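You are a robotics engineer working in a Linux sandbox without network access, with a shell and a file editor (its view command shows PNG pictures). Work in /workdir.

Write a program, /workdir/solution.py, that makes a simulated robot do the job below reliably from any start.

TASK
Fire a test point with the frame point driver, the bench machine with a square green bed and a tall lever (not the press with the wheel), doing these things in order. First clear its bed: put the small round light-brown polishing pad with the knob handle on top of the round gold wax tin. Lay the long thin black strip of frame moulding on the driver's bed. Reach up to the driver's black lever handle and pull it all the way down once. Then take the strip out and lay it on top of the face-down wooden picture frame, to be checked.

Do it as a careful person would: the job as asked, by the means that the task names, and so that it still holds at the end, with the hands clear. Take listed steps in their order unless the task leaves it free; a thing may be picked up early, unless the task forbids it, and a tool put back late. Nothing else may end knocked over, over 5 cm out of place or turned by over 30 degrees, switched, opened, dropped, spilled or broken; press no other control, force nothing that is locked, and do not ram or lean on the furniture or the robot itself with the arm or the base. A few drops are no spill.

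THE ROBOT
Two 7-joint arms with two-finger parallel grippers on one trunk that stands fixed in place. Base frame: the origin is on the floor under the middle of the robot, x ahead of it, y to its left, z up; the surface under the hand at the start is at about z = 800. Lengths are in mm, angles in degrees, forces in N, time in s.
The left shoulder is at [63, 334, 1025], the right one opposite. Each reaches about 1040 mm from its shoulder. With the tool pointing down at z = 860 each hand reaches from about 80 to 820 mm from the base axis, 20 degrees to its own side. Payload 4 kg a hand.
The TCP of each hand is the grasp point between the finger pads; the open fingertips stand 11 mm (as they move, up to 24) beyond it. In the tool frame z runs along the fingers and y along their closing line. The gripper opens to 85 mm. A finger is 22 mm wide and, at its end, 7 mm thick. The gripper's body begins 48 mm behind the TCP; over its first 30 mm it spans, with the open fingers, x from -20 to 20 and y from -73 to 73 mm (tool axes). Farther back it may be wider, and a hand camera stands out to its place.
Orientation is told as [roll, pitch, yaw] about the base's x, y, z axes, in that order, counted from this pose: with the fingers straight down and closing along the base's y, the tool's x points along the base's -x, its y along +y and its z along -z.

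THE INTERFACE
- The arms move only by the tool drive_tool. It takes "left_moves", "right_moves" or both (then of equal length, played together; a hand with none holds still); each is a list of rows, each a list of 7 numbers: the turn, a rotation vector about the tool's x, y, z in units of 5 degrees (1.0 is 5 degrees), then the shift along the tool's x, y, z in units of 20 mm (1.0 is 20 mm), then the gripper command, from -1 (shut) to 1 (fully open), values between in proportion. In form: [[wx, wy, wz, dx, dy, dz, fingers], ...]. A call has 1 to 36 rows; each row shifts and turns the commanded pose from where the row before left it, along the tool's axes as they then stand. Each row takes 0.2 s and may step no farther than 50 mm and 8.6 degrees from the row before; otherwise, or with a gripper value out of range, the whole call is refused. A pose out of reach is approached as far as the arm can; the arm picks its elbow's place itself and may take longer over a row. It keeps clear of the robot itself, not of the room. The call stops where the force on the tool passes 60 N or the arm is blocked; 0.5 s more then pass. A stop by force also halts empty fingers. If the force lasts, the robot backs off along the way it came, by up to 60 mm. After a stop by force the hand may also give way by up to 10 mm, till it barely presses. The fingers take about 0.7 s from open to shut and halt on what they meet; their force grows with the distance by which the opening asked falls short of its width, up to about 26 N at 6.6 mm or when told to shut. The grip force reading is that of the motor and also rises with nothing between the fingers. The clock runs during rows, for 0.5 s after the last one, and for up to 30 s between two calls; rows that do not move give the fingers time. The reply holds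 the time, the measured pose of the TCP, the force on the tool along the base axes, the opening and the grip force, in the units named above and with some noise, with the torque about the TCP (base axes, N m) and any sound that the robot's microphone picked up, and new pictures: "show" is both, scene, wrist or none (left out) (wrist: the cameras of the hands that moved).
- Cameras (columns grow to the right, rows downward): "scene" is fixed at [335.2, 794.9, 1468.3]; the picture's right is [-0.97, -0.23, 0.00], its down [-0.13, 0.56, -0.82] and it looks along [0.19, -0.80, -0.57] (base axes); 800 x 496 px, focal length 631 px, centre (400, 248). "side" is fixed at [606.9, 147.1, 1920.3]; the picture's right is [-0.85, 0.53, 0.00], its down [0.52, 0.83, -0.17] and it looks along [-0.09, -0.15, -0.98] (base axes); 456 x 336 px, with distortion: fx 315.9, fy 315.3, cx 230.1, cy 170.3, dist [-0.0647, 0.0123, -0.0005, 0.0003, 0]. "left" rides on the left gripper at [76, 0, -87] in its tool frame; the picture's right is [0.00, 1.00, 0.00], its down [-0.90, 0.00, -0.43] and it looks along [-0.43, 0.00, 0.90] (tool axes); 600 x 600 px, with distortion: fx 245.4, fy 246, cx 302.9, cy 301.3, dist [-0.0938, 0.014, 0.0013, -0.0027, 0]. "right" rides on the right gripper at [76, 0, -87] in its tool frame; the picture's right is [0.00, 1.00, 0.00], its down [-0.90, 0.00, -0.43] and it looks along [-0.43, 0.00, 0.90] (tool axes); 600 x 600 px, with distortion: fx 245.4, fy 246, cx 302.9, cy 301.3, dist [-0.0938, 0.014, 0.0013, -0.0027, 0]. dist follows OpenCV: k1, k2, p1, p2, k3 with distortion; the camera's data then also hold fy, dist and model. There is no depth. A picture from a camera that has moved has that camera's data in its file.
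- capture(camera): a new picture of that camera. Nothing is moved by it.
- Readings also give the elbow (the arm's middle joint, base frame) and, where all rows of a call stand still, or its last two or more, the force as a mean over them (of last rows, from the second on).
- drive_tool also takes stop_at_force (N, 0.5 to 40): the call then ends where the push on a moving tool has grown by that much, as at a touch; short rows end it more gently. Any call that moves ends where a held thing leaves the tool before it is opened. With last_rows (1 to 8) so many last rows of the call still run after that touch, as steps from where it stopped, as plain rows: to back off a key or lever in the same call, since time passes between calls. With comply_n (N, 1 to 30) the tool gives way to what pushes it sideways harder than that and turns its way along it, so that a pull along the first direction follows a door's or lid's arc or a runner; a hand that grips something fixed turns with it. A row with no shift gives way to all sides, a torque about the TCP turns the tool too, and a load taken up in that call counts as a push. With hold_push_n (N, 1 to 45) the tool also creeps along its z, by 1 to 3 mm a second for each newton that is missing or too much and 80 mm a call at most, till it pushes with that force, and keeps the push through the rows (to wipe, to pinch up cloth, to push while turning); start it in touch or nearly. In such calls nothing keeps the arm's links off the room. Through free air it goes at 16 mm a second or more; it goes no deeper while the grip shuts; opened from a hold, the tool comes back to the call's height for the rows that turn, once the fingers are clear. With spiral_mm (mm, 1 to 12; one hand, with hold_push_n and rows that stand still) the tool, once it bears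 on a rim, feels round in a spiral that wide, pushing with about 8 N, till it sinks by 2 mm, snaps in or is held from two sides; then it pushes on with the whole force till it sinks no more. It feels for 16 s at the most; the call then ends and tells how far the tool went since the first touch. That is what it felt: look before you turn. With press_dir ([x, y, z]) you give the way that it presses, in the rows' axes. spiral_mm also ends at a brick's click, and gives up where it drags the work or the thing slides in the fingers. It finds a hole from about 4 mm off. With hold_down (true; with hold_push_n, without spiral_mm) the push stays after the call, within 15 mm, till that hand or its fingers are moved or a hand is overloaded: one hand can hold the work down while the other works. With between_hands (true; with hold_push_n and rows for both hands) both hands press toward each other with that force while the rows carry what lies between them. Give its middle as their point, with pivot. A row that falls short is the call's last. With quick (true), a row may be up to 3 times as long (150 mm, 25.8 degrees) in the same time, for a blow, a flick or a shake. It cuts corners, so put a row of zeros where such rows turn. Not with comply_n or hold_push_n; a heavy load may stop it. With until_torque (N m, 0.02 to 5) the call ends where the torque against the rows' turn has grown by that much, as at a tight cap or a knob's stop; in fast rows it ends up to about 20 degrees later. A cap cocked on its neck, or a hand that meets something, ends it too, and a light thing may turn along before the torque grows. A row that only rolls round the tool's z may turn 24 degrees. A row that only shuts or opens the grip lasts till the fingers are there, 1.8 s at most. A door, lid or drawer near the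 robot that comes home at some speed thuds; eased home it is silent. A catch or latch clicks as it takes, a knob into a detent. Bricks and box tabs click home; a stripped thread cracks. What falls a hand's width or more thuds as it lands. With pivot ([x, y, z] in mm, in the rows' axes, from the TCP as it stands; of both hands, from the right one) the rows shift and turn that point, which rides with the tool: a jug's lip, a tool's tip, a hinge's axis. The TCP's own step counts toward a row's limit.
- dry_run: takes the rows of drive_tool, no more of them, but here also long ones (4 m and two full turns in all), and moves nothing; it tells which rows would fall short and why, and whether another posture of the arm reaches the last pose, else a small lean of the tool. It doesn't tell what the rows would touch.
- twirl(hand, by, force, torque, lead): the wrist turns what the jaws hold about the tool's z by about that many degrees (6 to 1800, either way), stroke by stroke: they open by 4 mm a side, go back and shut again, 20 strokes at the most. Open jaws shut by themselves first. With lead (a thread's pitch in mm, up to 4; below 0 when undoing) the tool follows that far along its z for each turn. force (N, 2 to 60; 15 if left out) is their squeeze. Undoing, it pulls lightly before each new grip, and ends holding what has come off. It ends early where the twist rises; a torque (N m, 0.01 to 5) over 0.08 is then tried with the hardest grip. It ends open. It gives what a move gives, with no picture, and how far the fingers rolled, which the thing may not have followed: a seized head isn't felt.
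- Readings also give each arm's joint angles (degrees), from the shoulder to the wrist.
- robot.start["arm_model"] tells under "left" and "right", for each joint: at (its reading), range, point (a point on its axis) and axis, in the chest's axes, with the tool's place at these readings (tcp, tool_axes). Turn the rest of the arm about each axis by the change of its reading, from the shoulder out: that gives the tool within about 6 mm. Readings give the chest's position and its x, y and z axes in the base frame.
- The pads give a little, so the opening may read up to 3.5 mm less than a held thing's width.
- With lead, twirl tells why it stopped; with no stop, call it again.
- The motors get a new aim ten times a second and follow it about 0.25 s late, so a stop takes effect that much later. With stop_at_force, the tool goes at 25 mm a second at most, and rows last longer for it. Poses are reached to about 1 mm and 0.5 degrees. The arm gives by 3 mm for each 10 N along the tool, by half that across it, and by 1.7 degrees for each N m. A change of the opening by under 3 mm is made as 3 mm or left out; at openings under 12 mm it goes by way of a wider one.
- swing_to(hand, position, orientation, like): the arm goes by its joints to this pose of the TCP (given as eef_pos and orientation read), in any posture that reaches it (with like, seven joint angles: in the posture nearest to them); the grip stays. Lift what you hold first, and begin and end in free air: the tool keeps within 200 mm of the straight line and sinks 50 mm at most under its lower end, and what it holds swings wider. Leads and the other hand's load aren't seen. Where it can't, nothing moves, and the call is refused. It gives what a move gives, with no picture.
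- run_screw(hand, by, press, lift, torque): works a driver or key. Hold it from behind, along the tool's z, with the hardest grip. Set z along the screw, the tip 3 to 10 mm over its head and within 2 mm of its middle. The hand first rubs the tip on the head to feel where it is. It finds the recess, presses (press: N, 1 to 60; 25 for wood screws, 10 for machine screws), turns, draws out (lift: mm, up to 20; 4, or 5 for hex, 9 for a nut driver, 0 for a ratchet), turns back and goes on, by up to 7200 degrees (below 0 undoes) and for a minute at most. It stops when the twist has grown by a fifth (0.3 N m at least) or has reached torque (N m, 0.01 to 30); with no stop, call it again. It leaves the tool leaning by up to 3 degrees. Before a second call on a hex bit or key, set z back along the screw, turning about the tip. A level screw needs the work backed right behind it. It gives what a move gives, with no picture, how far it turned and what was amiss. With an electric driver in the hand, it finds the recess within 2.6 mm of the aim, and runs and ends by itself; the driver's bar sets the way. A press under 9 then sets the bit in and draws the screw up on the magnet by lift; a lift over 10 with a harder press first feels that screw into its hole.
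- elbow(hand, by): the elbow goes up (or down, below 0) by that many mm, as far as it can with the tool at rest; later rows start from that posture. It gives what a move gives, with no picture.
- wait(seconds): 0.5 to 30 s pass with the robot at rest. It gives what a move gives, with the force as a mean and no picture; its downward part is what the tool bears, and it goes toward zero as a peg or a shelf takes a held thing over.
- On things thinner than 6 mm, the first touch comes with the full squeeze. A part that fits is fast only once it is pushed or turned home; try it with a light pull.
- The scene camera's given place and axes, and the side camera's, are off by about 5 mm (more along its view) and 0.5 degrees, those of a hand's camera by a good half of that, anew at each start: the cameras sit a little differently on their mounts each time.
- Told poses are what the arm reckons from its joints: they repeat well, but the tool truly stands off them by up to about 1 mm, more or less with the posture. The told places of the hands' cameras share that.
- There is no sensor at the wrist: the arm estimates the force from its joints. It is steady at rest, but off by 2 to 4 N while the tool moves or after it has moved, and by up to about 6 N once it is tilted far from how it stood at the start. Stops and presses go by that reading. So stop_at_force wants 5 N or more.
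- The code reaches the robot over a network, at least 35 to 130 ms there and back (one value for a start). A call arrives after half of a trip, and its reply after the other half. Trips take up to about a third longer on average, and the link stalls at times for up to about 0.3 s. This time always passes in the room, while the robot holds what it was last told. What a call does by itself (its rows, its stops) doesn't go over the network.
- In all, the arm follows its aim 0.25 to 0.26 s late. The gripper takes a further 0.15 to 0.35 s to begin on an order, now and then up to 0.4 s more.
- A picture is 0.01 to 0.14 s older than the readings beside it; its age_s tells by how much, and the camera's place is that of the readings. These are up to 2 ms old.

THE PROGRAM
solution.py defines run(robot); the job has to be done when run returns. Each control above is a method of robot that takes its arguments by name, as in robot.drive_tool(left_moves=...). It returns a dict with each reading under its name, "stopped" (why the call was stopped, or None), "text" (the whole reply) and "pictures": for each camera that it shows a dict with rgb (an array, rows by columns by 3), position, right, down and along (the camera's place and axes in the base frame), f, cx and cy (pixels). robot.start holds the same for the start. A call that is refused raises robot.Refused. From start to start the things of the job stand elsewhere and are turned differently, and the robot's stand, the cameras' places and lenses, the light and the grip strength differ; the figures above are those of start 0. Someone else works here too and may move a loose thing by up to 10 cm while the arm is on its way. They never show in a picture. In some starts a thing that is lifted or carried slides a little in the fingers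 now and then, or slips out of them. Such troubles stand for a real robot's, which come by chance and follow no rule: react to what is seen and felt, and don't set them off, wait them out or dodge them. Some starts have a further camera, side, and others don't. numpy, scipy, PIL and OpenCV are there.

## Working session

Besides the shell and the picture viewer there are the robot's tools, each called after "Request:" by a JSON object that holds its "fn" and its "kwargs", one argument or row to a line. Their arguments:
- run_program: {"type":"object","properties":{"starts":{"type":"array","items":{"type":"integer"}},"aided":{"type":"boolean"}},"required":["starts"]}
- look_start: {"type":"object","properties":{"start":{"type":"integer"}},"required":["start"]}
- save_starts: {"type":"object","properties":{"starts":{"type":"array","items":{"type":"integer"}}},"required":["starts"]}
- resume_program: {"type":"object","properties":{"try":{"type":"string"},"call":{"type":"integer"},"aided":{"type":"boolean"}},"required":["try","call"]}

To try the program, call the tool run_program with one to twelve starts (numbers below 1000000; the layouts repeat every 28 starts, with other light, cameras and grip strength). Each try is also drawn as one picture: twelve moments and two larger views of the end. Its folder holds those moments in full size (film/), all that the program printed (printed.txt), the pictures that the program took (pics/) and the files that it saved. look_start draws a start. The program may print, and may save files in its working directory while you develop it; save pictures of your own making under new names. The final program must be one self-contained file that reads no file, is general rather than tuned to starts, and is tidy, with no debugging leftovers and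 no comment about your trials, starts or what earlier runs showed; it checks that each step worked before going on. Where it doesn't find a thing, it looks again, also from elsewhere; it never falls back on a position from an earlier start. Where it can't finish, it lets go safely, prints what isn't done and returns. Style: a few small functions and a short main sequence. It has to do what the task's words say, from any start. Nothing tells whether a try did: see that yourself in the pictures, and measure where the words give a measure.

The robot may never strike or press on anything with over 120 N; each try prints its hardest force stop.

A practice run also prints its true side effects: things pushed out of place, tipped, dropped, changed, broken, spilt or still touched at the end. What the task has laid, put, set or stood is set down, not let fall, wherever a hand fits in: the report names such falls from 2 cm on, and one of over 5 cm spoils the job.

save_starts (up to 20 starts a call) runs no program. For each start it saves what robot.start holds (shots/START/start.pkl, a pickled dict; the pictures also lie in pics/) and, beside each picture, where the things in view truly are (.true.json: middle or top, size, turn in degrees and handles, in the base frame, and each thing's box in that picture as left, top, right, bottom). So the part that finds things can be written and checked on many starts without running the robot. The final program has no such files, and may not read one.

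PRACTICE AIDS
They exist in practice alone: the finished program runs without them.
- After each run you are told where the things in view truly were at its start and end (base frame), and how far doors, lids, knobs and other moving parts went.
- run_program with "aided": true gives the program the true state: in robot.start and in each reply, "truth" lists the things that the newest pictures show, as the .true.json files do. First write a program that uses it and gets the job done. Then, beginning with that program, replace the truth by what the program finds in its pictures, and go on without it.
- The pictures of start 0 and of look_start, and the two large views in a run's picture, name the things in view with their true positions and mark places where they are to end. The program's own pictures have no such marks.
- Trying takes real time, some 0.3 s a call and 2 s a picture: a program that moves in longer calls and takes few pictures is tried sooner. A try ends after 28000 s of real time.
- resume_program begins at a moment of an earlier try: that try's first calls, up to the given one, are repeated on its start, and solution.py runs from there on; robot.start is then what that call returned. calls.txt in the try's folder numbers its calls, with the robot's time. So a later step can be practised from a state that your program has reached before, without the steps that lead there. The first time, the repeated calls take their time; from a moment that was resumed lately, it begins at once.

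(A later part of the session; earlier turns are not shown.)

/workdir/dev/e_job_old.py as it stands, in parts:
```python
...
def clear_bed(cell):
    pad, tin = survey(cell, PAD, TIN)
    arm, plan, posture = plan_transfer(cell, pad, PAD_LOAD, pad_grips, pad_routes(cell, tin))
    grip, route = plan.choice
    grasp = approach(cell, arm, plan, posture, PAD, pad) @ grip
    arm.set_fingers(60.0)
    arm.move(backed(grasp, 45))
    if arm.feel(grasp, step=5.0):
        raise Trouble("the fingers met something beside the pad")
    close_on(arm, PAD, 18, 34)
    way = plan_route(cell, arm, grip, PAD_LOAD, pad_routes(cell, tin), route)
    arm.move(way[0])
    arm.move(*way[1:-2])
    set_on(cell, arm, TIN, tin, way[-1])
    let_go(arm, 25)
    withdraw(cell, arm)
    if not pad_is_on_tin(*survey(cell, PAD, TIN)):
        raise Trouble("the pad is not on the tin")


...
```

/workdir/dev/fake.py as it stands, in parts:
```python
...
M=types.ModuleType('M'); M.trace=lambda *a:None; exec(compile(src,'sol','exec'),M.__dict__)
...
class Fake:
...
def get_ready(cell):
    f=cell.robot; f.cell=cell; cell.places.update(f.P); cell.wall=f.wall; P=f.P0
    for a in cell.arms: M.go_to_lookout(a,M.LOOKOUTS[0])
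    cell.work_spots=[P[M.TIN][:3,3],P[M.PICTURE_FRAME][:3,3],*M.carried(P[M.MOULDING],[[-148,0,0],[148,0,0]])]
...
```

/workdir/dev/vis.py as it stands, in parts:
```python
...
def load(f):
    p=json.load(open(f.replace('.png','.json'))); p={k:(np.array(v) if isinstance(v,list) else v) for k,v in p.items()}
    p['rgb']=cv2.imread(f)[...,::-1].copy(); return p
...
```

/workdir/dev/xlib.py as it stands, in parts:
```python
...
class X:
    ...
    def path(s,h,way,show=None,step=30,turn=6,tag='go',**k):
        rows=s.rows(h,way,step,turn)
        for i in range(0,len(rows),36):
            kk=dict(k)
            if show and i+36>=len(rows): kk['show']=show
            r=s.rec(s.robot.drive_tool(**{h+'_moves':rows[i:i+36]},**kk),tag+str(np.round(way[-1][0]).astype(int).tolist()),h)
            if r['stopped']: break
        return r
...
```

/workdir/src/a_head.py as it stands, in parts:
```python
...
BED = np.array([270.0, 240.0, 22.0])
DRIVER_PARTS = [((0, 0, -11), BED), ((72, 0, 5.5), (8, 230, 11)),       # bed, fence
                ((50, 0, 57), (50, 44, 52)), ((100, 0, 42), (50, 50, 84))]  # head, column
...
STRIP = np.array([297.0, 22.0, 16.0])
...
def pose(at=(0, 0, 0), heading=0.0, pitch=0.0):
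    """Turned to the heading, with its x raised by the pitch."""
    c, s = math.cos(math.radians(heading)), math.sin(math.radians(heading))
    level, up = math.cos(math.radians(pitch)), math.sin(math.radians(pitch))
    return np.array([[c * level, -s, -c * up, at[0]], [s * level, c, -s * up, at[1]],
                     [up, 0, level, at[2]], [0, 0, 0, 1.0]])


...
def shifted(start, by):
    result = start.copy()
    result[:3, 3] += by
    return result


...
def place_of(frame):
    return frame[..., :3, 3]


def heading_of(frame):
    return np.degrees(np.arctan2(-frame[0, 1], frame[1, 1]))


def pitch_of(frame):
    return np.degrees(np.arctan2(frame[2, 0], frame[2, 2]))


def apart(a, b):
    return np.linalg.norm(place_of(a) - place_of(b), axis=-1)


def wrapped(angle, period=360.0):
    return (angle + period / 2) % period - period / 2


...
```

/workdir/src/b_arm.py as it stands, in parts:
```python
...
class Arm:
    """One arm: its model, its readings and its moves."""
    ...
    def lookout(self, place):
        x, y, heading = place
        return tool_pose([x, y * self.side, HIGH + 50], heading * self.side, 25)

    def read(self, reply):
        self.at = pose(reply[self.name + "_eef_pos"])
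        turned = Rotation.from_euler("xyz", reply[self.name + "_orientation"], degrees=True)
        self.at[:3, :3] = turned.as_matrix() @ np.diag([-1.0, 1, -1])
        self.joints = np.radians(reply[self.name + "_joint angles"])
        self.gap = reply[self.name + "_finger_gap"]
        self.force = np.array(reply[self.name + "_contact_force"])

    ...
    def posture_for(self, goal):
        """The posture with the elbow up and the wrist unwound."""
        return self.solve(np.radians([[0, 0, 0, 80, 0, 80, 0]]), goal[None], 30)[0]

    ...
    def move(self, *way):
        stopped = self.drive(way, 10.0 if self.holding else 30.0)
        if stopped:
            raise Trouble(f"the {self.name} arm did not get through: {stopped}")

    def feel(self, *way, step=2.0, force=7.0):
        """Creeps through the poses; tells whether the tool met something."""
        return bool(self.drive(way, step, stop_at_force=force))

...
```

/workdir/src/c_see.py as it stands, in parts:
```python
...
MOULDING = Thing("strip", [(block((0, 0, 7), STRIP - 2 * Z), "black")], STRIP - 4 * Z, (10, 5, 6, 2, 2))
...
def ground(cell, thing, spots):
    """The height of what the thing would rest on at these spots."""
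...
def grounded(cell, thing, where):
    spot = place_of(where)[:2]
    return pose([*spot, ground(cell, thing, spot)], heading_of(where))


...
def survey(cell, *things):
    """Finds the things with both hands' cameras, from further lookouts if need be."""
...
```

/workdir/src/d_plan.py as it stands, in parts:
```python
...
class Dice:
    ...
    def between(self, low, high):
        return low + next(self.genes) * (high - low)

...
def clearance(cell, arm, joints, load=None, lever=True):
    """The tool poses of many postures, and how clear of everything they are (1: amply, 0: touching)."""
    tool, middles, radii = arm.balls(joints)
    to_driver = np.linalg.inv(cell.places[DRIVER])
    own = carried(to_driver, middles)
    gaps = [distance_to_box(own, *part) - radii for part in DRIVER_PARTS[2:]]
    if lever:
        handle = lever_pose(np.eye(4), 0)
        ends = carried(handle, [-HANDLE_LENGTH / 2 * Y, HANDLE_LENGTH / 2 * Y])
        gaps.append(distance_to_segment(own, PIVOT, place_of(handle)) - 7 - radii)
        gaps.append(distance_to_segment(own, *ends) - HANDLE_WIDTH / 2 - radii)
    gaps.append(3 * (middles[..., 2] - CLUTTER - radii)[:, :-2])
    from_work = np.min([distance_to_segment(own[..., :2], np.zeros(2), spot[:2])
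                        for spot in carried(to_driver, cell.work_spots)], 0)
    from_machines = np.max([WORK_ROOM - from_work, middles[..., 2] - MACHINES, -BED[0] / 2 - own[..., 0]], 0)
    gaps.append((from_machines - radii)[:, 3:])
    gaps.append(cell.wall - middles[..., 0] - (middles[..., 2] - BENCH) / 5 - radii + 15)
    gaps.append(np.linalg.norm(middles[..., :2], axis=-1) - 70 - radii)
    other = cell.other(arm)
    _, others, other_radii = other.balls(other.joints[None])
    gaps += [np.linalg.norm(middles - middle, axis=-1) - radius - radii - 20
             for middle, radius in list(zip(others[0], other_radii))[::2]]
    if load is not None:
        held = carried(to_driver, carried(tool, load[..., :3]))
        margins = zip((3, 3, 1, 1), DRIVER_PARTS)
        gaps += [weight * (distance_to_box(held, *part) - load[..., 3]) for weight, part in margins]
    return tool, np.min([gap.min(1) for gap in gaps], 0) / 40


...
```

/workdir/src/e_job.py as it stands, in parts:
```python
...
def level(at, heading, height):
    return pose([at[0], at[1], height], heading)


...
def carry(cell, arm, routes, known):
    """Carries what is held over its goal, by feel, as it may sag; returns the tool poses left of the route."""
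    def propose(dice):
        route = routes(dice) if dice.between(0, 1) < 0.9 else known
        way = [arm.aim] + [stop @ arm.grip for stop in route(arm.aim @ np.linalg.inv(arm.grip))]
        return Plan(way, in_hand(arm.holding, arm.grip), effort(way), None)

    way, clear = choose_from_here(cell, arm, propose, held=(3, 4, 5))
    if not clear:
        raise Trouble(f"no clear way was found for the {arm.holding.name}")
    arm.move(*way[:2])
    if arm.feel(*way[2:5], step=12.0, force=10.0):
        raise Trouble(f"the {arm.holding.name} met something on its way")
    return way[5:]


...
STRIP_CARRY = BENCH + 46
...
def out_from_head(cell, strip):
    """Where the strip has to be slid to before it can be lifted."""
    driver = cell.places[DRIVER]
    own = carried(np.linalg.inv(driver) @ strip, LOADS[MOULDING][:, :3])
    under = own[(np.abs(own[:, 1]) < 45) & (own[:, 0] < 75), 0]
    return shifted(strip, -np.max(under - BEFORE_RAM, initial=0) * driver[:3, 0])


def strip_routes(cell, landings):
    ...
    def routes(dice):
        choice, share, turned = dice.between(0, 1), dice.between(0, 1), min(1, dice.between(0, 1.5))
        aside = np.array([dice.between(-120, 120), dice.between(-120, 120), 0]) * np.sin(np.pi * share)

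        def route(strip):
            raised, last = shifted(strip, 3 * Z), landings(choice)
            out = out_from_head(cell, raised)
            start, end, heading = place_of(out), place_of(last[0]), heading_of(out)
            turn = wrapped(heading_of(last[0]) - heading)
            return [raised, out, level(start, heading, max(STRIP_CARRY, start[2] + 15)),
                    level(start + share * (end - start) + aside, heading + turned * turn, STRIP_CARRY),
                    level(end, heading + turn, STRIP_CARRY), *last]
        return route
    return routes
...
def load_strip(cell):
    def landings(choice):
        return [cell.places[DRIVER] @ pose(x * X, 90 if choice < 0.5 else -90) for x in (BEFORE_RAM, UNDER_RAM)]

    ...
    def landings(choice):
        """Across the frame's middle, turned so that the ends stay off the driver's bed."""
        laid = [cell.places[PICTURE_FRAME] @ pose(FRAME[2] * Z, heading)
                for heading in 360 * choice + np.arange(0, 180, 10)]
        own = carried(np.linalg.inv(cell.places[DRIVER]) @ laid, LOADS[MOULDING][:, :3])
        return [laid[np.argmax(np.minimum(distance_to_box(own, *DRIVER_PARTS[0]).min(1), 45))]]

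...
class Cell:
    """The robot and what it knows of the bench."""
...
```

```bash
cd /workdir; python3 - <<'E'
import cv2,numpy as np,json
d='runs/034_start232/'
a=cv2.imread(d+'film/06_165s.png'); b=cv2.imread(d+'film/07_224s.png'); print(a.shape)
c=cv2.imread(d+'pics/070_left.png'); e=cv2.imread(d+'pics/086_left.png')
top=np.hstack([cv2.resize(a[60:420,250:700],(675,540)),cv2.resize(b[60:420,250:700],(675,540))])
bot=np.hstack([cv2.resize(c[:480],(675,540)),cv2.resize(e[40:280,150:450],(675,540))])
cv2.imwrite('/tmp/v.png',np.vstack([top,bot]))
print(json.load(open(d+'pics/070_left.json')))
E
cat src/c_see.py | sed -n 1,410p
```

```text
(400, 640, 3)
{'position': [484.5, 213.7, 992.7], 'right': [-0.0007, -1.0, 0.0017], 'down': [-0.9997, 0.0008, 0.0233], 'along': [-0.0233, -0.0016, -0.9997], 'f': 245.4, 'cx': 302.9, 'cy': 301.3, 'fy': 246.0, 'dist': [-0.0938, 0.014, 0.0013, -0.0027, 0], 'model': 'radial', 'age_s': 0.085}

# ---------------------------------------------------------------- what the things look like

def block(middle, size):
    return np.array([(x, y, z) for x in (-1, 1) for y in (-1, 1) for z in (-1, 1)]) * np.array(size) / 2 + middle


def turned_part(*outline):
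    """The corners of a round part, given as radii and heights."""
    angles = np.radians(np.arange(0, 360, 15))
    return np.array([(radius * np.cos(a), radius * np.sin(a), z) for radius, z in outline for a in angles])


# Colours relative to the bench's wood, as logarithms: brightness, red / green, blue / green.
# Each has its look in shade, in plain light and with gloss, and how far it may stray from these.
COLOURS = {
    "wood": [(-0.6, 0.07, -0.14), (-0.15, 0.015, -0.02), (0.2, -0.03, 0.05), (0.2, 0.05, 0.11)],
    "green": [(-1.2, -0.43, -0.08), (-0.45, -0.45, 0.12), (0.1, -0.29, 0.24), (0.3, 0.10, 0.13)],
    "black": [(-1.9, -0.03, 0.10), (-1.2, -0.11, 0.24), (-0.5, -0.16, 0.31), (0.3, 0.11, 0.18)],
    "gold": [(-1.0, 0.18, -0.80), (-0.3, 0.04, -0.45), (0.05, 0.02, -0.42), (0.3, 0.12, 0.22)],
    "beech": [(-0.7, 0.16, -0.20), (-0.15, 0.08, -0.03), (0.22, 0.04, 0.02), (0.2, 0.05, 0.17)],
    "felt": [(-0.5, -0.07, 0.12), (-0.1, -0.11, 0.17), (0.2, -0.11, 0.17), (0.2, 0.06, 0.10)],
    "rim": [(-0.5, 0.12, -0.05), (-0.15, 0.10, 0.02), (0.05, 0.08, 0.04), (0.2, 0.06, 0.11)],
    "board": [(-0.9, 0.05, 0.0), (-0.5, 0.025, 0.06), (-0.3, 0.02, 0.07), (0.17, 0.05, 0.09)],
}
COMMON = ["felt"]           # paper has it too: it counts only where it stands out sharply

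HANDLE = carried(lever_pose(np.eye(4), 0), turned_part(
    (HANDLE_WIDTH / 2, -HANDLE_LENGTH / 2), (HANDLE_WIDTH / 2, HANDLE_LENGTH / 2))[:, [0, 2, 1]])
ROD = carried(lever_pose(np.eye(4), 0), turned_part((7, 0), (7, -LEVER_LENGTH)))


class Thing:
    """A thing of the job, as the cameras know it.

    parts: convex, each with its colour.  top: length, width and height of what is searched for.
    stances: the poses in which it may rest on a spot where its colours show.
    play: the first steps in x, y, z, heading and pitch when its pose is fitted.
    """

    def __init__(self, name, parts, top, play, stances=(pose(),)):
        self.name, self.top, self.play, self.stances = name, top, np.array(play, float), stances
        self.parts = [points for points, _ in parts]
        self.colours = [colour for _, colour in parts]


DRIVER = Thing("point driver", [(block(*DRIVER_PARTS[part]), "green") for part in (0, 3, 2)] + [(HANDLE, "black")],
               BED, (8, 8, 0, 3, 0), [pose(BED[2] * Z, heading) for heading in (0, 90, 180, 270)])
TIN = Thing("wax tin", [(turned_part((TIN_RADIUS, 0), (TIN_RADIUS, TIN_HEIGHT)), "gold")],
            (80, 80, TIN_TOP), (6, 6, 0, 0, 0))
PICTURE_FRAME = Thing("picture frame", [(block(FRAME * Z / 2, FRAME), "rim"),
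                                        (block((0, 0, 14), (FRAME[0] - 36, FRAME[1] - 36, 0)), "board")],
                      FRAME, (6, 6, 0, 3, 0))
MOULDING = Thing("strip", [(block((0, 0, 7), STRIP - 2 * Z), "black")], STRIP - 4 * Z, (10, 5, 6, 2, 2))
PAD = Thing("polishing pad", [(turned_part((PAD_RADIUS, 0), (PAD_RADIUS, 9)), "felt"),
                              (turned_part((23, 9), (23, 12), (11, 20)), "beech"),
                              (turned_part((10, 20), (KNOB_RADIUS, KNOB_HEIGHT), (11, 50)), "beech")],
            (40, 40, 20), (5, 5, 0, 20, 0),
            [pose()] + [pose(heading=heading) @ pose((-back, 0, PAD_RADIUS + 1), 0, -PAD_TIPPED)
                        for heading in range(0, 360, 45) for back in (3, 19)])


# ---------------------------------------------------------------- seeing

MAP_STEP = 4.0
MAP = np.dstack(np.mgrid[160:1040:MAP_STEP, -760:760:MAP_STEP])


class View:
    """A picture of a hand's camera, straightened, and which of its pixels show the bench unhidden."""

    SIZE, FOCAL = 840, 300.0

    def __init__(self, picture, arm):
        lens = np.array([[picture["f"], 0, picture["cx"]], [0, picture["fy"], picture["cy"]], [0, 0, 1]])
        straight = np.array([[self.FOCAL, 0, self.SIZE / 2], [0, self.FOCAL, self.SIZE / 2], [0, 0, 1]])
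        maps = cv2.initUndistortRectifyMap(lens, np.array(picture["dist"]), None, straight,
                                           (self.SIZE, self.SIZE), cv2.CV_32FC1)
        rgb = cv2.GaussianBlur(picture["rgb"].astype(np.float32), (0, 0), 0.8)
        red, green, blue = cv2.split(np.log(cv2.remap(rgb, *maps, cv2.INTER_LINEAR) + 4))
        self.colours = np.dstack([(red + green + blue) / 3, red - green, blue - green])
        self.known = cv2.remap(np.ones(rgb.shape[:2], np.uint8), *maps, cv2.INTER_NEAREST)
        self.told = np.array(picture["position"]), np.array([picture["right"], picture["down"], picture["along"]])
        self.maps = {}
        self.mount(arm.mount)
        self.hide(gripper_parts(arm))

    def mount(self, error):
        """Corrects the camera's told place by a turn and a shift in its own axes."""
        place, axes = self.told
        self.place, self.axes = place + error[3:] @ axes, Rotation.from_rotvec(error[:3]).as_matrix() @ axes

    def rays(self, pixels):
        own = np.c_[pixels - self.SIZE / 2, np.full(len(pixels), self.FOCAL)]
        return own / np.linalg.norm(own, axis=1, keepdims=True) @ self.axes

    def landmarks(self):
        grey = cv2.normalize(np.exp(self.colours[..., 0] / 2), None, 0, 255, cv2.NORM_MINMAX, cv2.CV_8U)
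        mask = cv2.erode(self.known, np.ones((9, 9)))
        points, marks = cv2.SIFT_create(contrastThreshold=0.015).detectAndCompute(grey, mask)
        return np.array([point.pt for point in points]), marks

    def project(self, points):
        own = (points - self.place) @ self.axes.T
        return self.FOCAL * own[..., :2] / np.maximum(own[..., 2:], 10) + self.SIZE / 2

    def outline(self, points):
        return cv2.convexHull(self.project(points).astype(np.float32))[:, 0]

    def hide(self, parts):
        for points in parts:
            if ((points - self.place) @ self.axes[2]).max() > 10:
                outline = self.outline(points).round().astype(np.int32)
                cv2.fillConvexPoly(self.known, outline, 0)
                cv2.polylines(self.known, [outline], True, 0, 7)

    def from_above(self, image, height):
        """The image laid out on the map of the bench."""
        where = self.project(np.dstack([MAP, height + np.zeros(MAP.shape[:2])])).astype(np.float32)
        return cv2.remap(image, where, None, cv2.INTER_LINEAR)

    def wood(self):
        """The commonest warm colour on the bench."""
        colours = self.from_above(self.colours, BENCH)[(self.from_above(self.known, BENCH) > 0) & (MAP[..., 0] > 380)]
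        colours = colours[(colours[:, 1] > 0.08) & (colours[:, 2] < -0.2)]
        middle = np.median(colours, 0)
        for _ in range(5):
            middle = np.median(colours[(np.abs(colours - middle) < [0.4, 0.05, 0.1]).all(1)], 0)
        return middle

    def nearness(self, colour):
        *looks, stray = np.array(COLOURS[colour], np.float32)
        off = [distance_to_segment(self.colours / stray, a / stray, b / stray) for a, b in zip(looks, looks[1:])]
        return np.exp(-2.5 * np.min(off, 0) ** 2).astype(np.float32)

    def likeness(self, colour):
        """For each pixel, from 0 to 1, how much it looks like that colour rather than like the bench."""
        if not self.maps:
            self.maps["wood"] = self.nearness("wood")
        if colour not in self.maps:
            near = self.nearness(colour)
            self.maps[colour] = near / (near + self.maps["wood"] + 0.06)
        return self.maps[colour]

    def paint(self, thing, where):
        """The thing's parts (1, 2, ...) and a band round each (101, 102, ...), in a window of the picture."""
        outlines = [self.outline(carried(where, points)) for points in thing.parts]
        band = int(np.clip(self.FOCAL * 7 / np.linalg.norm(place_of(where) - self.place), 4, 12))
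        low = np.clip(np.vstack(outlines).min(0) - band, 0, self.SIZE - 1).astype(int)
        high = np.clip(np.vstack(outlines).max(0) + band + 1, low + 1, self.SIZE).astype(int)
        labels = np.zeros((high - low)[::-1], np.uint8)
        from_top = (self.place - place_of(where)) @ where[:3, 2] > 0
        fine = [(label, ((outline - low) * 16).astype(np.int32)) for label, outline in enumerate(outlines, 1)]
        for label, outline in fine[::1 if from_top else -1]:
            cv2.polylines(labels, [outline], True, 100 + label, 2 * band, shift=4)
        for label, outline in fine[::1 if from_top else -1]:
            cv2.fillConvexPoly(labels, outline, label, shift=4)
        return labels, np.s_[low[1]:high[1], low[0]:high[0]], max(map(cv2.contourArea, outlines))

    def match(self, thing, where):
        """For each part, inside it and in its band: the likeness to its colour, summed, and the area in sight."""
        labels, window, area = self.paint(thing, where)
        labels *= self.known[window]
        sums = []
        for part, colour in enumerate(thing.colours, 1):
            pixels = [self.likeness(colour)[window][labels == label] for label in (part, 100 + part)]
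            sums.append([(each.sum(), each.size) for each in pixels])
        return np.array(sums) / max(area, 1)


def gripper_parts(arm):
    """The fingers with their links, and the gripper's body."""
    inner = arm.gap / 2
    fingers = [np.vstack([block((0, side * (inner + 5), 2), (FINGER_WIDTH, 11, 2 * FINGER_TIP - 4)),
                          block((0, side * (inner + 18), -24), (36, 36, 0))]) for side in (-1, 1)]
    links = [np.vstack([block((0, side * (inner + 18), -24), (36, 36, 0)),
                        block((0, side * 45, -75), (40, 90, 0))]) for side in (-1, 1)]
    return [carried(arm.at, part) for part in fingers + links + [block((0, 0, -79), (50, 90, 42))]]


def mount_error(views):
    """How a camera really sits on its hand: so that rays to the same landmarks meet."""
    pairs = []
    for (a, in_a, marks_a), (b, in_b, marks_b) in combinations([(view, *view.landmarks()) for view in views], 2):
        same = [best for best, second in cv2.BFMatcher().knnMatch(marks_a, marks_b, 2)
                if best.distance < 0.8 * second.distance]
        if same and np.linalg.norm(a.place - b.place) > 20:
            pairs.append((a, in_a[[each.queryIdx for each in same]], b, in_b[[each.trainIdx for each in same]]))

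    def misses(error, scale):
        for view in views:
            view.mount(error)
        found = [error / [0.005, 0.005, 0.005, 3, 3, 3]]
        for a, in_a, b, in_b in pairs:
            normal = np.cross(b.place - a.place, a.rays(in_a))
            miss = View.FOCAL * np.sum(normal * b.rays(in_b), 1) / np.linalg.norm(normal, axis=1)
            found.append(miss / np.hypot(1, miss / scale))
        return np.concatenate(found)

    error = np.zeros(6)
    for scale in (4.0, 1.0):
        error = least_squares(misses, error, x_scale="jac", args=(scale,)).x
    return error


def take_view(cell, arm, whole_driver=False):
    view = View(cell.robot.capture(camera=arm.name)["pictures"][arm.name], arm)
    view.colours -= arm.wood
    if arm.holding:
        view.hide([carried(arm.at @ np.linalg.inv(arm.grip), part) for part in arm.holding.parts])
    if not whole_driver:
        hide_driver(cell, view)
    return view


def hide_driver(cell, view):
    view.hide([carried(cell.places[DRIVER], part) for part in DRIVER.parts[1:] + [ROD]])


def ground(cell, thing, spots):
    """The height of what the thing would rest on at these spots."""
    height = np.full(spots.shape[:-1], BENCH)
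    for support in (PICTURE_FRAME, TIN, DRIVER) if thing in (PAD, MOULDING) else ():
        if support in cell.places:
            own = (spots - place_of(cell.places[support])[:2]) @ cell.places[support][:2, :2]
            height[(np.abs(own) < np.array(support.top[:2]) / 2).all(-1)] = BENCH + support.top[2]
    return height


def grounded(cell, thing, where):
    spot = place_of(where)[:2]
    return pose([*spot, ground(cell, thing, spot)], heading_of(where))


def likely_spots(cell, thing, views, allowed):
    """Where on the map of the bench a patch of the thing's colours, size and shape stands out."""
    height = ground(cell, thing, MAP) + thing.top[2]
    seen = [[view.from_above(view.likeness(colour) * view.known, height) for colour in set(thing.colours)]
            for view in views]
    seen = sum(cv2.morphologyEx(layer, cv2.MORPH_OPEN, np.ones((3, 3))) for layers in seen for layer in layers)
    seen /= np.maximum(1, sum(view.from_above(view.known.astype(np.float32), height) for view in views))
    length, width, _ = thing.top
    reach = np.ceil((np.hypot(length, width) / 2 + 20) / MAP_STEP)
    offsets = MAP_STEP * np.dstack(np.mgrid[-reach:reach + 1, -reach:reach + 1])
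    headings = np.arange(0, 180, 90 if length == width else 3 if length > 4 * width else 8)
    scores = []
    for heading in headings:
        own = offsets @ pose(heading=heading)[:2, :2]
        outside = distance_to_box(own, 0, (length, width))
        band = (outside > 4) & (outside < 18)
        inner, *sides = [cv2.filter2D(seen, -1, area / area.sum(), borderType=cv2.BORDER_CONSTANT)
                         for area in (outside <= 0, band & (own[..., 1] > 0), band & (own[..., 1] < 0))]
        scores.append(inner - np.maximum(*sides))
    best = np.where(allowed, np.max(scores, 0), -1)
    for _ in range(6):
        peak = np.unravel_index(np.argmax(best), best.shape)
        yield MAP[peak], headings[np.argmax([score[peak] for score in scores])]
        best[np.linalg.norm(MAP - MAP[peak], axis=-1) < 20 + length / 4] = -1


def contrast(sums):
    (inside, area), (around, band) = sums.sum(0)
    return inside / (area + 0.03) - around / (band + 0.001), area


def score_of(thing, views, where):
    """How well the thing in that pose stands out in the views."""
    sums, common = sum(view.match(thing, where) for view in views), np.isin(thing.colours, COMMON)
    (own, own_area), (rest, rest_area) = contrast(sums[~common]), contrast(sums[common])
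    return (own * own_area + (own + max(rest - 0.4, 0)) * rest_area) / (own_area + rest_area + 0.06)


def fit(thing, views, start):
    """The pose near that start in which the thing matches the views best.

    One view alone tells nothing new of height and pitch.
    """
    play = thing.play * ([1, 1, 0, 1, 0] if len(views) == 1 else 1)
    free, stiff = np.diag(play)[play > 0], np.array([0.001, 0.001, 0.004, 0.001, 0.004])[play > 0]

    def moved(steps):
        *shift, turn, pitch = steps @ free
        at = place_of(start) + pose(heading=heading_of(start))[:3, :3] @ shift
        return pose(at, heading_of(start) + turn, pitch_of(start) + pitch)

    def cost(steps):
        return stiff @ steps ** 2 - score_of(thing, views, moved(steps))

    steps = np.zeros(len(free))
    for size in (1.5, -0.6):
        simplex = steps + size * np.vstack([np.zeros(len(free)), np.eye(len(free))])
        steps = minimize(cost, steps, method="Nelder-Mead", options=dict(
            initial_simplex=simplex, xatol=0.05, fatol=0.002, maxfev=200)).x
    return moved(steps)


def search_area(cell, thing, within):
    """On the bench round the thing's last place; while it has none, more widely round the driver."""
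    if DRIVER not in cell.places:
        return np.ones(MAP.shape[:2], bool)
    driver = cell.places[DRIVER]
    middle, reach = (cell.places[thing], within) if thing in cell.places else (driver, 3 * within)
    on_bench = MAP[..., 0] > place_of(driver)[0] - BED[0] / 2 - 60
    return on_bench & (np.linalg.norm(MAP - place_of(middle)[:2], axis=-1) < reach)


def locate(cell, thing, views, within):
    """The best score and pose of the thing in the views. In doubt it has not moved, nor tipped."""
    def rated(where):
        look_alike = score_of(thing, cell.scenery, where) if thing is PAD and cell.scenery else 0
        return score_of(thing, views, where) - max(look_alike, 0), where

    def merit(found):
        return found[0] - 0.1 * (abs(pitch_of(found[1]) - pitch_of(cell.places.get(thing, pose()))) > 45)

    starts = [pose([*spot, ground(cell, thing, spot)], heading) @ stance
              for spot, heading in likely_spots(cell, thing, views, search_area(cell, thing, within))
              for stance in thing.stances]
    starts.sort(key=lambda start: -merit(rated(start)))
    found = [rated(fit(thing, views, start)) for start in starts[:max(3, len(starts) // 6)]]
    if thing in cell.places:
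        score, where = rated(fit(thing, views, cell.places[thing]))
        found.append((score + 0.03, where))
    return max(found, key=merit)


def go_to_lookout(arm, lookout):
    goal = arm.lookout(lookout)
    if apart(arm.at, goal) > 5:
        arm.swing(goal, arm.posture_for(goal))


def find(cell, thing, views, least, within):
    """Notes the thing's place if it shows well enough in the views."""
    score, where = locate(cell, thing, views, within)
    trace('find', thing.name, round(score, 2), place_of(where).round(1), round(heading_of(where), 1), round(pitch_of(where), 1))
    if score < least:
        return False
    cell.places[thing] = settled(cell, thing, where)
    if thing is DRIVER:
        for view in views:
            hide_driver(cell, view)
    elif thing is PAD and not cell.scenery:
        cell.scenery = views[:2]
        for view in cell.scenery:
            view.hide([carried(where, part) for part in PAD.parts])
    return True


def settled(cell, thing, where):
    """A thing that seems to lie almost flat on a known surface does lie flat on it."""
    flat = grounded(cell, thing, where)
    return flat if apart(flat, where) < 12 and abs(pitch_of(where)) < 2 else where


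def survey(cell, *things):
    """Finds the things with both hands' cameras, from further lookouts if need be."""
    views, missing = [], list(things)
    for lookout, least, within in zip(LOOKOUTS, (0.42, 0.34, 0.26), (200, 280, 450)):
        for arm in cell.arms:
            go_to_lookout(arm, lookout)
        views += [take_view(cell, arm, DRIVER in things) for arm in cell.arms]
        if DRIVER in things and DRIVER not in missing:
            for view in views[-2:]:
                hide_driver(cell, view)
        while missing and find(cell, missing[0], views, least, within):
            missing.pop(0)
        if not missing:
            break
    for arm in cell.arms:
        go_to_lookout(arm, LOOKOUTS[0])
    if missing:
        cell.scenery = []
        raise Trouble(f"the {missing[0].name} is not to be seen")
    return [cell.places[thing] for thing in things]


def look_again(cell, thing, arm):
    """Looks at the thing from close by; tells whether it is still where it was."""
    seen = cell.places[thing]
    score, now = locate(cell, thing, [take_view(cell, arm)], 150)
    trace('again', thing.name, round(score, 2), place_of(now).round(1), round(heading_of(now), 1), round(pitch_of(now), 1))
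    if score < 0.18:
        raise Trouble(f"the {thing.name} is no longer to be seen")
    if thing in (PAD, TIN) and now[2, 2] > 0.9:
        now = pose(place_of(now), heading_of(seen))
    elif thing is not PAD and abs(wrapped(heading_of(now) - heading_of(seen))) > 90:
        now = now @ pose(heading=180)
    cell.places[thing] = now
    return apart(now, seen) < 15 and np.degrees(np.linalg.norm(turn_between(now, seen))) < 20


def get_ready(cell):
    """Trues the cameras up on a round of the lookouts, and finds the things and the wall."""
    for arm in cell.arms:
        arm.wood = np.zeros(3)
        views = [take_view(cell, arm, True)]
        arm.move(shifted(arm.aim, max(0, HIGH - place_of(arm.aim)[2]) * Z))
        for lookout in LOOKOUTS[::-1]:
            go_to_lookout(arm, lookout)
            views.append(take_view(cell, arm, True))
        arm.mount, arm.wood = mount_error(views), views[-1].wood()
        trace('mount', arm.name, np.degrees(arm.mount[:3]).round(2), arm.mount[3:].round(1))
    driver, tin, frame, strip = survey(cell, DRIVER, TIN, PICTURE_FRAME, MOULDING)
    cell.work_spots = [place_of(tin), place_of(frame), *carried(strip, [-STRIP * X / 2, STRIP * X / 2])]
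    cell.places[PAD] = driver       # the search for the pad begins on the bed
    view = take_view(cell, cell.arms[0])
    wooden = view.from_above(view.nearness("wood") * view.known, BENCH).mean(1) > 0.1
    cell.wall = MAP[wooden, 0, 0].max(initial=place_of(tin)[0] + TIN_RADIUS)
    trace('wall', cell.wall)
```

View /tmp/v.png

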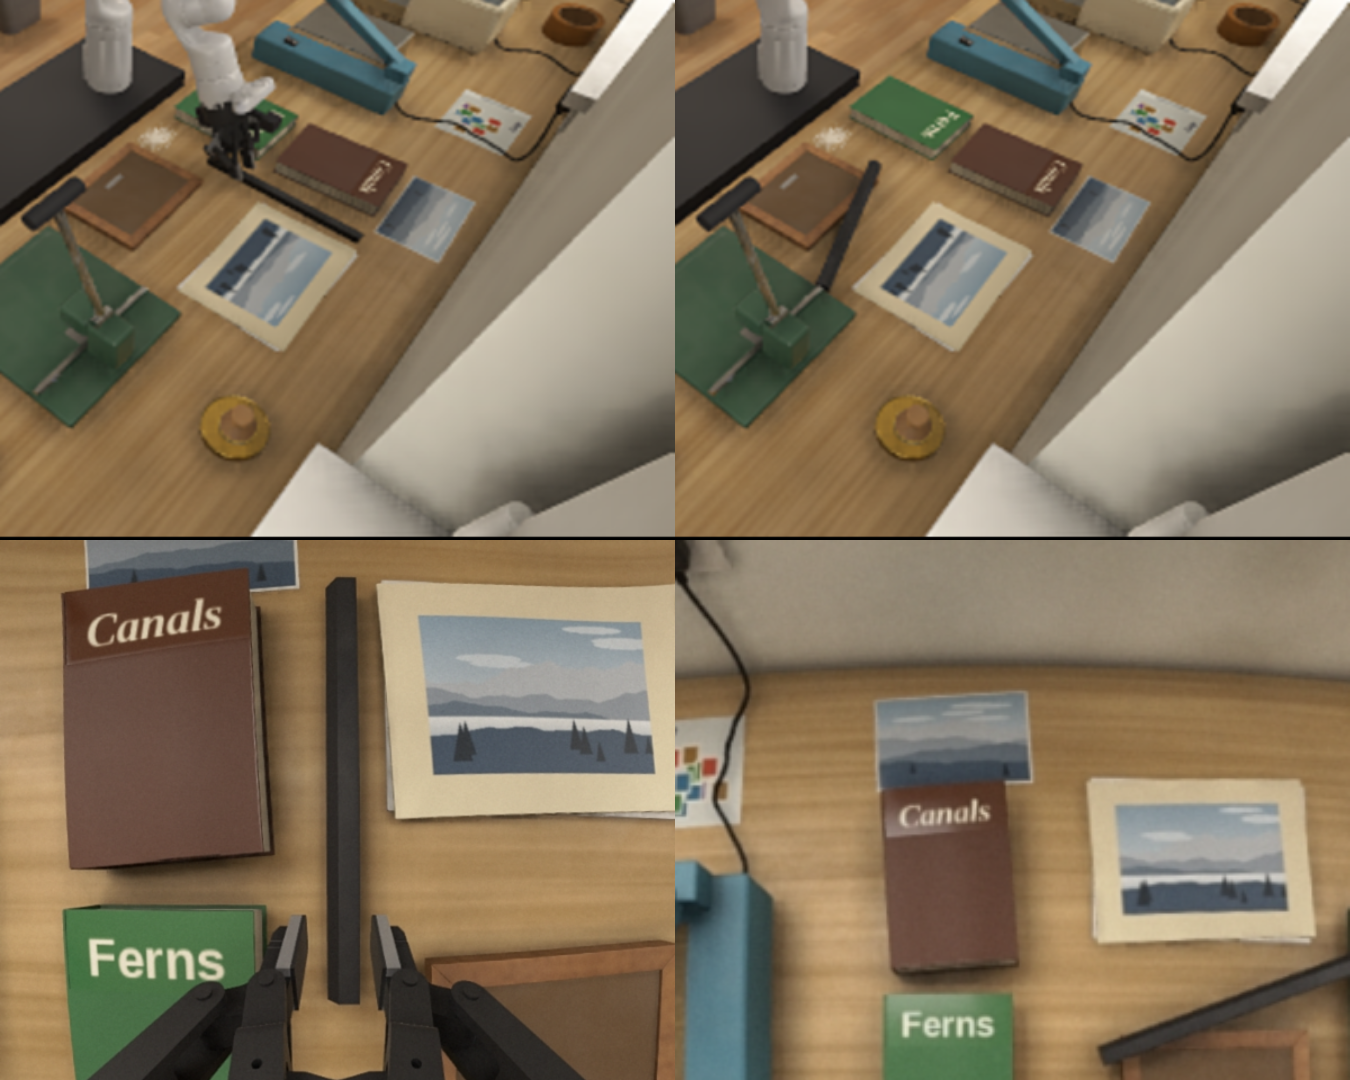

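```bash
cd /workdir; cat > dev/awk.py <<'E'
import sys,numpy as np
sys.path.insert(0,'/workdir/dev')
from fake import *
def case(n,off,h,z=820,pitch=0):
    f=Fake(n); cell=M.Cell(f); M.get_ready(cell)
    b=M.place_of(f.d)
    f.P[M.PAD]=M.pose([*M.place_of(f.P[M.TIN])[:2],813])
    f.P[M.MOULDING]=M.pose([b[0]+off[0],b[1]+off[1],z],h,pitch)
    print('case',n,b[:2],off,h,end='')
    try: M.load_strip(cell); print(' ok')
    except M.Trouble as e: print(' TROUBLE',e)
if __name__=='__main__':
    case(8,(19,257),110,819,0)
    case(8,(19,257),-70,819,1.2)
E
time python3 dev/awk.py
```

```text
case 8 [ 435. -220.] (19, 257) 110 | l 1/8 l36 ok
case 8 [ 435. -220.] (19, 257) -70 | l 1/8 l37 ok
real	0m18.452s
user	0m18.551s
sys	0m0.055s
```

```bash
cd /workdir; cat > dev/replay232.py <<'E'
import sys,json,glob,os,numpy as np,types
from PIL import Image
sys.path.insert(0,'/workdir'); from tr import start
src=''.join(open('/workdir/src/'+f).read() for f in ['a_head.py','b_arm.py','c_see.py','d_plan.py','e_job.py'])
M=types.ModuleType('M'); M.trace=lambda *a:print('  ',*a); exec(compile(src,'sol','exec'),M.__dict__)
d='/workdir/runs/034_start232/pics/'
def pic(n):
    p=json.load(open(d+n+'.json')); p['rgb']=np.array(Image.open(d+n+'.png').convert('RGB')); return p
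class R:
    start=start(8); queue=[]
    class Refused(Exception): pass
    def capture(s,camera):
        n=s.queue.pop(0); assert n.endswith(camera),(n,camera); return {'pictures':{camera:pic(n)}}
r=R(); cell=M.Cell(r)
def go(arm,lookout):
    arm.at=arm.aim=arm.lookout(lookout); arm.joints=arm.posture_for(arm.at)
M.go_to_lookout=go; M.Arm.move=lambda *a:None
r.queue='001_left 005_left 007_left 010_left 011_right 015_right 017_right 020_right 021_left 022_right 023_left'.split()
M.get_ready(cell)
r.queue='086_left 087_right'.split()
M.survey(cell,M.PICTURE_FRAME,M.MOULDING)
print(cell.places[M.MOULDING].round(2))
E
time python3 dev/replay232.py
```

```text
   mount left [-0.1   0.15 -0.23] [ 2.3 -2.7  0.2]
   mount right [-0.07  0.14  0.05] [ 0.6  0.9 -0.7]
   find point driver 0.7 [ 434.3 -217.8  822. ] 0.1 0.0
   find wax tin 0.8 [ 732.7 -198.6  800. ] 90.0 0.0
   find picture frame 0.57 [350.4  51.5 800. ] 92.3 0.0
   find strip 0.59 [549.6 211.8 796.9] -0.2 -0.3
   wall 844.0
   find picture frame 0.61 [349.7  51.4 800. ] 92.9 0.0
   find strip 0.64 [456.8  33.7 807.4] 110.7 -1.3
[[-3.5000e-01 -9.4000e-01  0.0000e+00  4.5682e+02]
 [ 9.4000e-01 -3.5000e-01 -0.0000e+00  3.3720e+01]
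 [ 0.0000e+00  0.0000e+00  1.0000e+00  8.0000e+02]
 [ 0.0000e+00  0.0000e+00  0.0000e+00  1.0000e+00]]
real	0m5.349s
user	0m5.472s
sys	0m0.305s
```

```bash
cd /workdir; cp solution.py src/solution_034.py.bak; python3 - <<'E'
import cv2,numpy as np
d='runs/034_start232/'
c=cv2.imread(d+'pics/087_right.png')
cv2.imwrite('/tmp/v.png',cv2.resize(c[110:280,90:350],None,fx=3.5,fy=3.5,interpolation=cv2.INTER_CUBIC))
E
cat src/build.sh src/z_dev.py src/x_tip.py src/x_res.py dev/batch.sh
```

```text
#!/bin/bash
# build.sh truth|dev|final
cd /workdir/src
case $1 in
 truth) cat a_head.py b_arm.py c_truth.py d_plan.py e_job.py z_dev.py > ../solution.py;;
 dev) cat a_head.py b_arm.py c_see.py d_plan.py e_job.py z_dev.py > ../solution.py;;
 final) cat a_head.py b_arm.py c_see.py d_plan.py e_job.py | grep -v '^ *trace(' > ../solution.py;;
esac
python3 -c "import ast;ast.parse(open('/workdir/solution.py').read())"


import pickle, sys, time, traceback
TRUTH = {}; LOG = open('log.txt', 'w'); SHOTS = []
def trace(*a): print(*a, file=LOG, flush=True)
class Spy:
    def __init__(s, robot):
        s.robot, s.start, s.Refused, s.state = robot, robot.start, robot.Refused, dict(robot.start); s.note(robot.start)
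    def note(s, r):
        for t in r.get('truth', []): TRUTH[t['name']] = t
    def __getattr__(s, name):
        def call(**k):
            r = getattr(s.robot, name)(**k); s.note(r)
            who = '>'.join(f.name for f in traceback.extract_stack()[:-1] if f.filename == __file__ and f.name not in ('run', 'attempt', 'drive', 'real_run', '<listcomp>', 'succeeds', 'take_view', 'go_to_lookout', '<genexpr>'))
            if name == 'capture':
                p = dict(r['pictures'][k['camera']]); p['rgb'] = cv2.imencode('.png', p['rgb'])[1]
                SHOTS.append(dict(who=who, camera=k['camera'], pic=p, truth=dict(TRUTH), fresh=[t['name'] for t in r.get('truth', [])],
                                  state={a: b for a, b in s.state.items() if a not in ('pictures', 'truth', 'text')}))
                trace('shot', len(SHOTS) - 1, who, k['camera'])
            else:
                s.state.update(r); h = k.get('hand') or ('left' if 'left_moves' in k else 'right')
                trace(r['time_s'], who, h, r[h + '_eef_pos'], r[h + '_orientation'], 'q', [int(v) for v in r[h + '_joint angles']], 'F', r[h + '_contact_force'], 'gap', r[h + '_finger_gap'], (r['stopped'] or '')[:75], [l for l in r['text'].split('\n') if 'heard' in l or 'reach' in l] or '')
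            return r
        return call
real_run = run
RESUME = None
def resumed(robot):
    source, steps = RESUME
    robot.start = {**pickle.load(open(f'/workdir/runs/{source}/shots.pkl', 'rb'))['start'], **robot.start}
    cell = Cell(robot)
    for step in steps: print(step.__name__, attempt(cell, step, 4))
def run(robot):
    try: (resumed if RESUME else real_run)(Spy(robot))
    finally:
        pickle.dump(dict(start={k: v for k, v in robot.start.items() if k != 'pictures'}, shots=SHOTS), open('shots.pkl', 'wb')); LOG.close()

true_set_on = set_on
def set_on(cell, arm, support, routes, known):
    global set_on
    set_on = true_set_on
    d = place_of(cell.places[DRIVER]); key = int(round((d[0] - 435) / 50)) % 4
    spot = d + [[-60, 50, 0], [170, 110, 0], [220, -80, 0], [185, -70, 0]][key]; spot[2] = [858, 838, 838, 838][key]
    def routes2(dice):
        h, t, a = dice.between(-180, 180), dice.between(-60, 60), dice.between(100, 180)
        gate = d + ([-20, np.sign(spot[1] - d[1]) * a, 0] if key else [-60, 0, 0])
        return lambda pad: [shifted(pad, 3 * Z), level(place_of(pad), heading_of(pad), 856), level(gate, heading_of(pad) + t, 856), level(spot, heading_of(pad) + t, 866),
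                            pose(spot, heading_of(pad) + t) @ pose((0, 0, 0), h, -92) @ pose(heading=-h)]
    carry(cell, arm, routes2, routes2(Dice(np.zeros(9))))
    arm.set_fingers(70)
    raise Trouble('dropped on purpose')
def real_run(robot):
    cell = Cell(robot)
    for step in (get_ready, clear_bed): print(step.__name__, attempt(cell, step, 6))

def hint(cell):
    source = RESUME[0]
    shots = [s for s in pickle.load(open(f'/workdir/runs/{source}/shots.pkl', 'rb'))['shots'] if s['who'] == 'clear_bed>survey'][:2]
    views = []
    for arm, s in zip(cell.arms, shots):
        now = dict(cell.robot.state); arm.read(s['state'])
        pic = dict(s['pic']); pic['rgb'] = cv2.imdecode(pic['rgb'], 1)
        view = View(pic, arm); view.colours -= arm.wood; hide_driver(cell, view); views.append(view); arm.read(now)
    find(cell, PAD, views, 0.3, 200)
    cell.places[PAD] = pose([*HINT, 800], 0, 0)
HINT = (680, -150)
RESUME = ('022_start107', [get_ready, hint, clear_bed])
#!/bin/bash
cd /workdir/dev; export OMP_NUM_THREADS=1
python3 batch.py 0 $1 > /tmp/ba.txt 2>&1 & python3 batch.py 1 $1 > /tmp/bb.txt 2>&1; wait
cat /tmp/ba.txt /tmp/bb.txt | sed 's/Done: the point.*//' | cut -c1-150
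```

View /tmp/v.png

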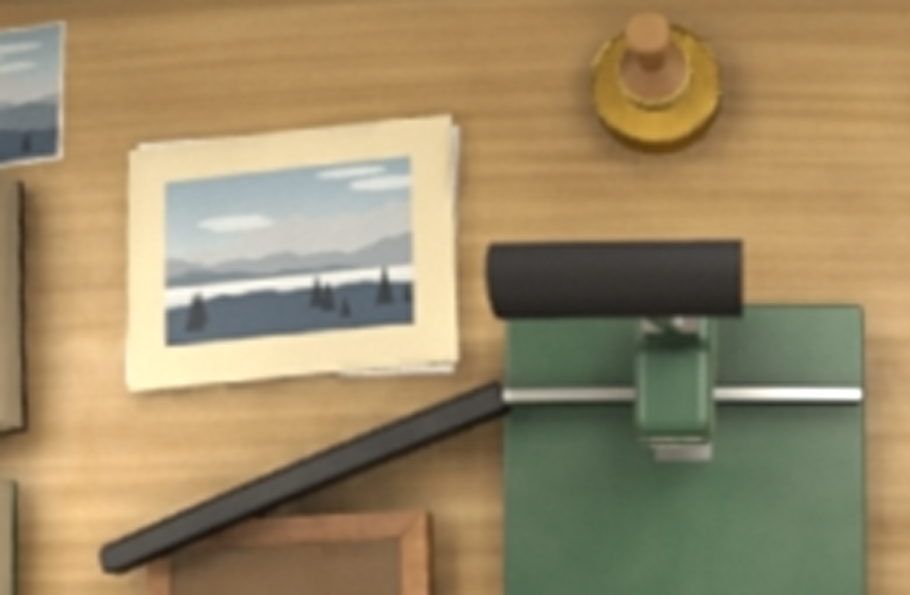

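```bash
cd /workdir; python3 - <<'E'
import sys; sys.path.insert(0,'dev')
from awk import *
case(8,(22.5,251.5),110.7,800,0)
E
python3 - <<'E'
import re
p='/workdir/src/'
def sub(f,a,b):
    s=open(p+f).read(); assert s.count(a)==1,(f,a,s.count(a)); open(p+f,'w').write(s.replace(a,b))
sub('e_job.py','''    arm.move(*way[:2])
    if arm.feel(*way[2:5], step=12.0, force=10.0):''','''    arm.move(way[0])
    if arm.feel(*way[1:5], step=12.0, force=10.0):''')
sub('e_job.py','''        choice, share, turned = dice.between(0, 1), dice.between(0, 1), min(1, dice.between(0, 1.5))
        aside = np.array([dice.between(-120, 120), dice.between(-120, 120), 0]) * np.sin(np.pi * share)

        def route(strip):
            raised, last = shifted(strip, 3 * Z), landings(choice)
            out = out_from_head(cell, raised)
            start, end, heading = place_of(out), place_of(last[0]), heading_of(out)
            turn = wrapped(heading_of(last[0]) - heading)
            return [raised, out, level(start, heading, max(STRIP_CARRY, start[2] + 15)),
                    level(start + share * (end - start) + aside, heading + turned * turn, STRIP_CARRY),
                    level(end, heading + turn, STRIP_CARRY), *last]
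''','''        choice, share = dice.between(0, 1), dice.between(0, 1)
        aside = np.array([dice.between(-140, 140), dice.between(-140, 140), 0]) * np.sin(np.pi * share)
        turned = np.sort(np.clip([dice.between(-0.3, 1.3), dice.between(0, 1.6)], 0, 1))

        def route(strip):
            out, last = out_from_head(cell, shifted(strip, 4 * Z)), landings(choice)
            start, end, heading = place_of(out), place_of(last[0]), heading_of(out)
            turn, midway = wrapped(heading_of(last[0]) - heading), start + share * (end - start) + aside
            return [out, level(start, heading, max(STRIP_CARRY, start[2] + 15)),
                    *[level(midway, heading + part * turn, STRIP_CARRY) for part in turned],
                    level(end, heading + turn, STRIP_CARRY), *last]
''')
sub('d_plan.py','margins = zip((3, 3, 1, 1), DRIVER_PARTS)','margins = zip((3, 1, 1, 1), DRIVER_PARTS)')
sub('a_head.py','(8, 230, 11)','(8, 240, 11)')
sub('c_see.py','''def grounded(cell, thing, where):
    spot = place_of(where)[:2]
    return pose([*spot, ground(cell, thing, spot)], heading_of(where))
''','''def grounded(cell, thing, where):
    """The pose in which the thing rests there; the strip may slope from one support to another."""
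    spot, heading = place_of(where)[:2], heading_of(where)
    along = np.linspace(1, STRIP[0] / 2 if thing is MOULDING else 1, 30)
    ahead, behind = (ground(cell, thing, spot + np.outer(along, way * pose(heading=heading)[:2, 0])) for way in (1, -1))
    slope = (ahead - behind[:, None]) / (along + along[:, None]) * (thing is MOULDING)
    height = ahead - slope * along
    return pose([*spot, height.max()], heading, np.degrees(slope.flat[height.argmax()]))
''')
sub('c_see.py','''    starts = [pose([*spot, ground(cell, thing, spot)], heading) @ stance
''','''    starts = [grounded(cell, thing, pose([*spot, 0], heading)) @ stance
''')
sub('c_see.py','''    """A thing that seems to lie almost flat on a known surface does lie flat on it."""
    flat = grounded(cell, thing, where)
    return flat if apart(flat, where) < 12 and abs(pitch_of(where)) < 2 else where
''','''    """A thing that seems to lie almost as it would on the known surfaces does lie so."""
    resting = grounded(cell, thing, where)
    return resting if apart(resting, where) < 12 and abs(pitch_of(where) - pitch_of(resting)) < 2 else where
''')
E
python3 - <<'E'
import sys; sys.path.insert(0,'/workdir/dev')
from awk import *
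case(8,(22.5,251.5),110.7,800,0)
E
python3 dev/replay232.py
```

```text
case 8 [ 435. -220.] (22.5, 251.5) 110.7 TROUBLE no clear way was found
case 8 [ 435. -220.] (22.5, 251.5) 110.7 | l 2/68 l34 ok
   mount left [-0.1   0.15 -0.23] [ 2.3 -2.7  0.2]
   mount right [-0.07  0.14  0.05] [ 0.6  0.9 -0.7]
   find point driver 0.7 [ 434.3 -217.8  822. ] 0.1 0.0
   find wax tin 0.8 [ 732.7 -198.6  800. ] 90.0 0.0
   find picture frame 0.57 [350.4  51.5 800. ] 92.3 0.0
   find strip 0.59 [549.6 211.8 796.9] -0.2 -0.3
   wall 844.0
   find picture frame 0.61 [349.7  51.4 800. ] 92.9 0.0
   find strip 0.63 [455.   34.8 814.3] 111.1 -0.6
[[-3.6000e-01 -9.3000e-01 -1.0000e-02  4.5501e+02]
 [ 9.3000e-01 -3.6000e-01  2.0000e-02  3.4840e+01]
 [-2.0000e-02  0.0000e+00  1.0000e+00  8.1883e+02]
 [ 0.0000e+00  0.0000e+00  0.0000e+00  1.0000e+00]]
```

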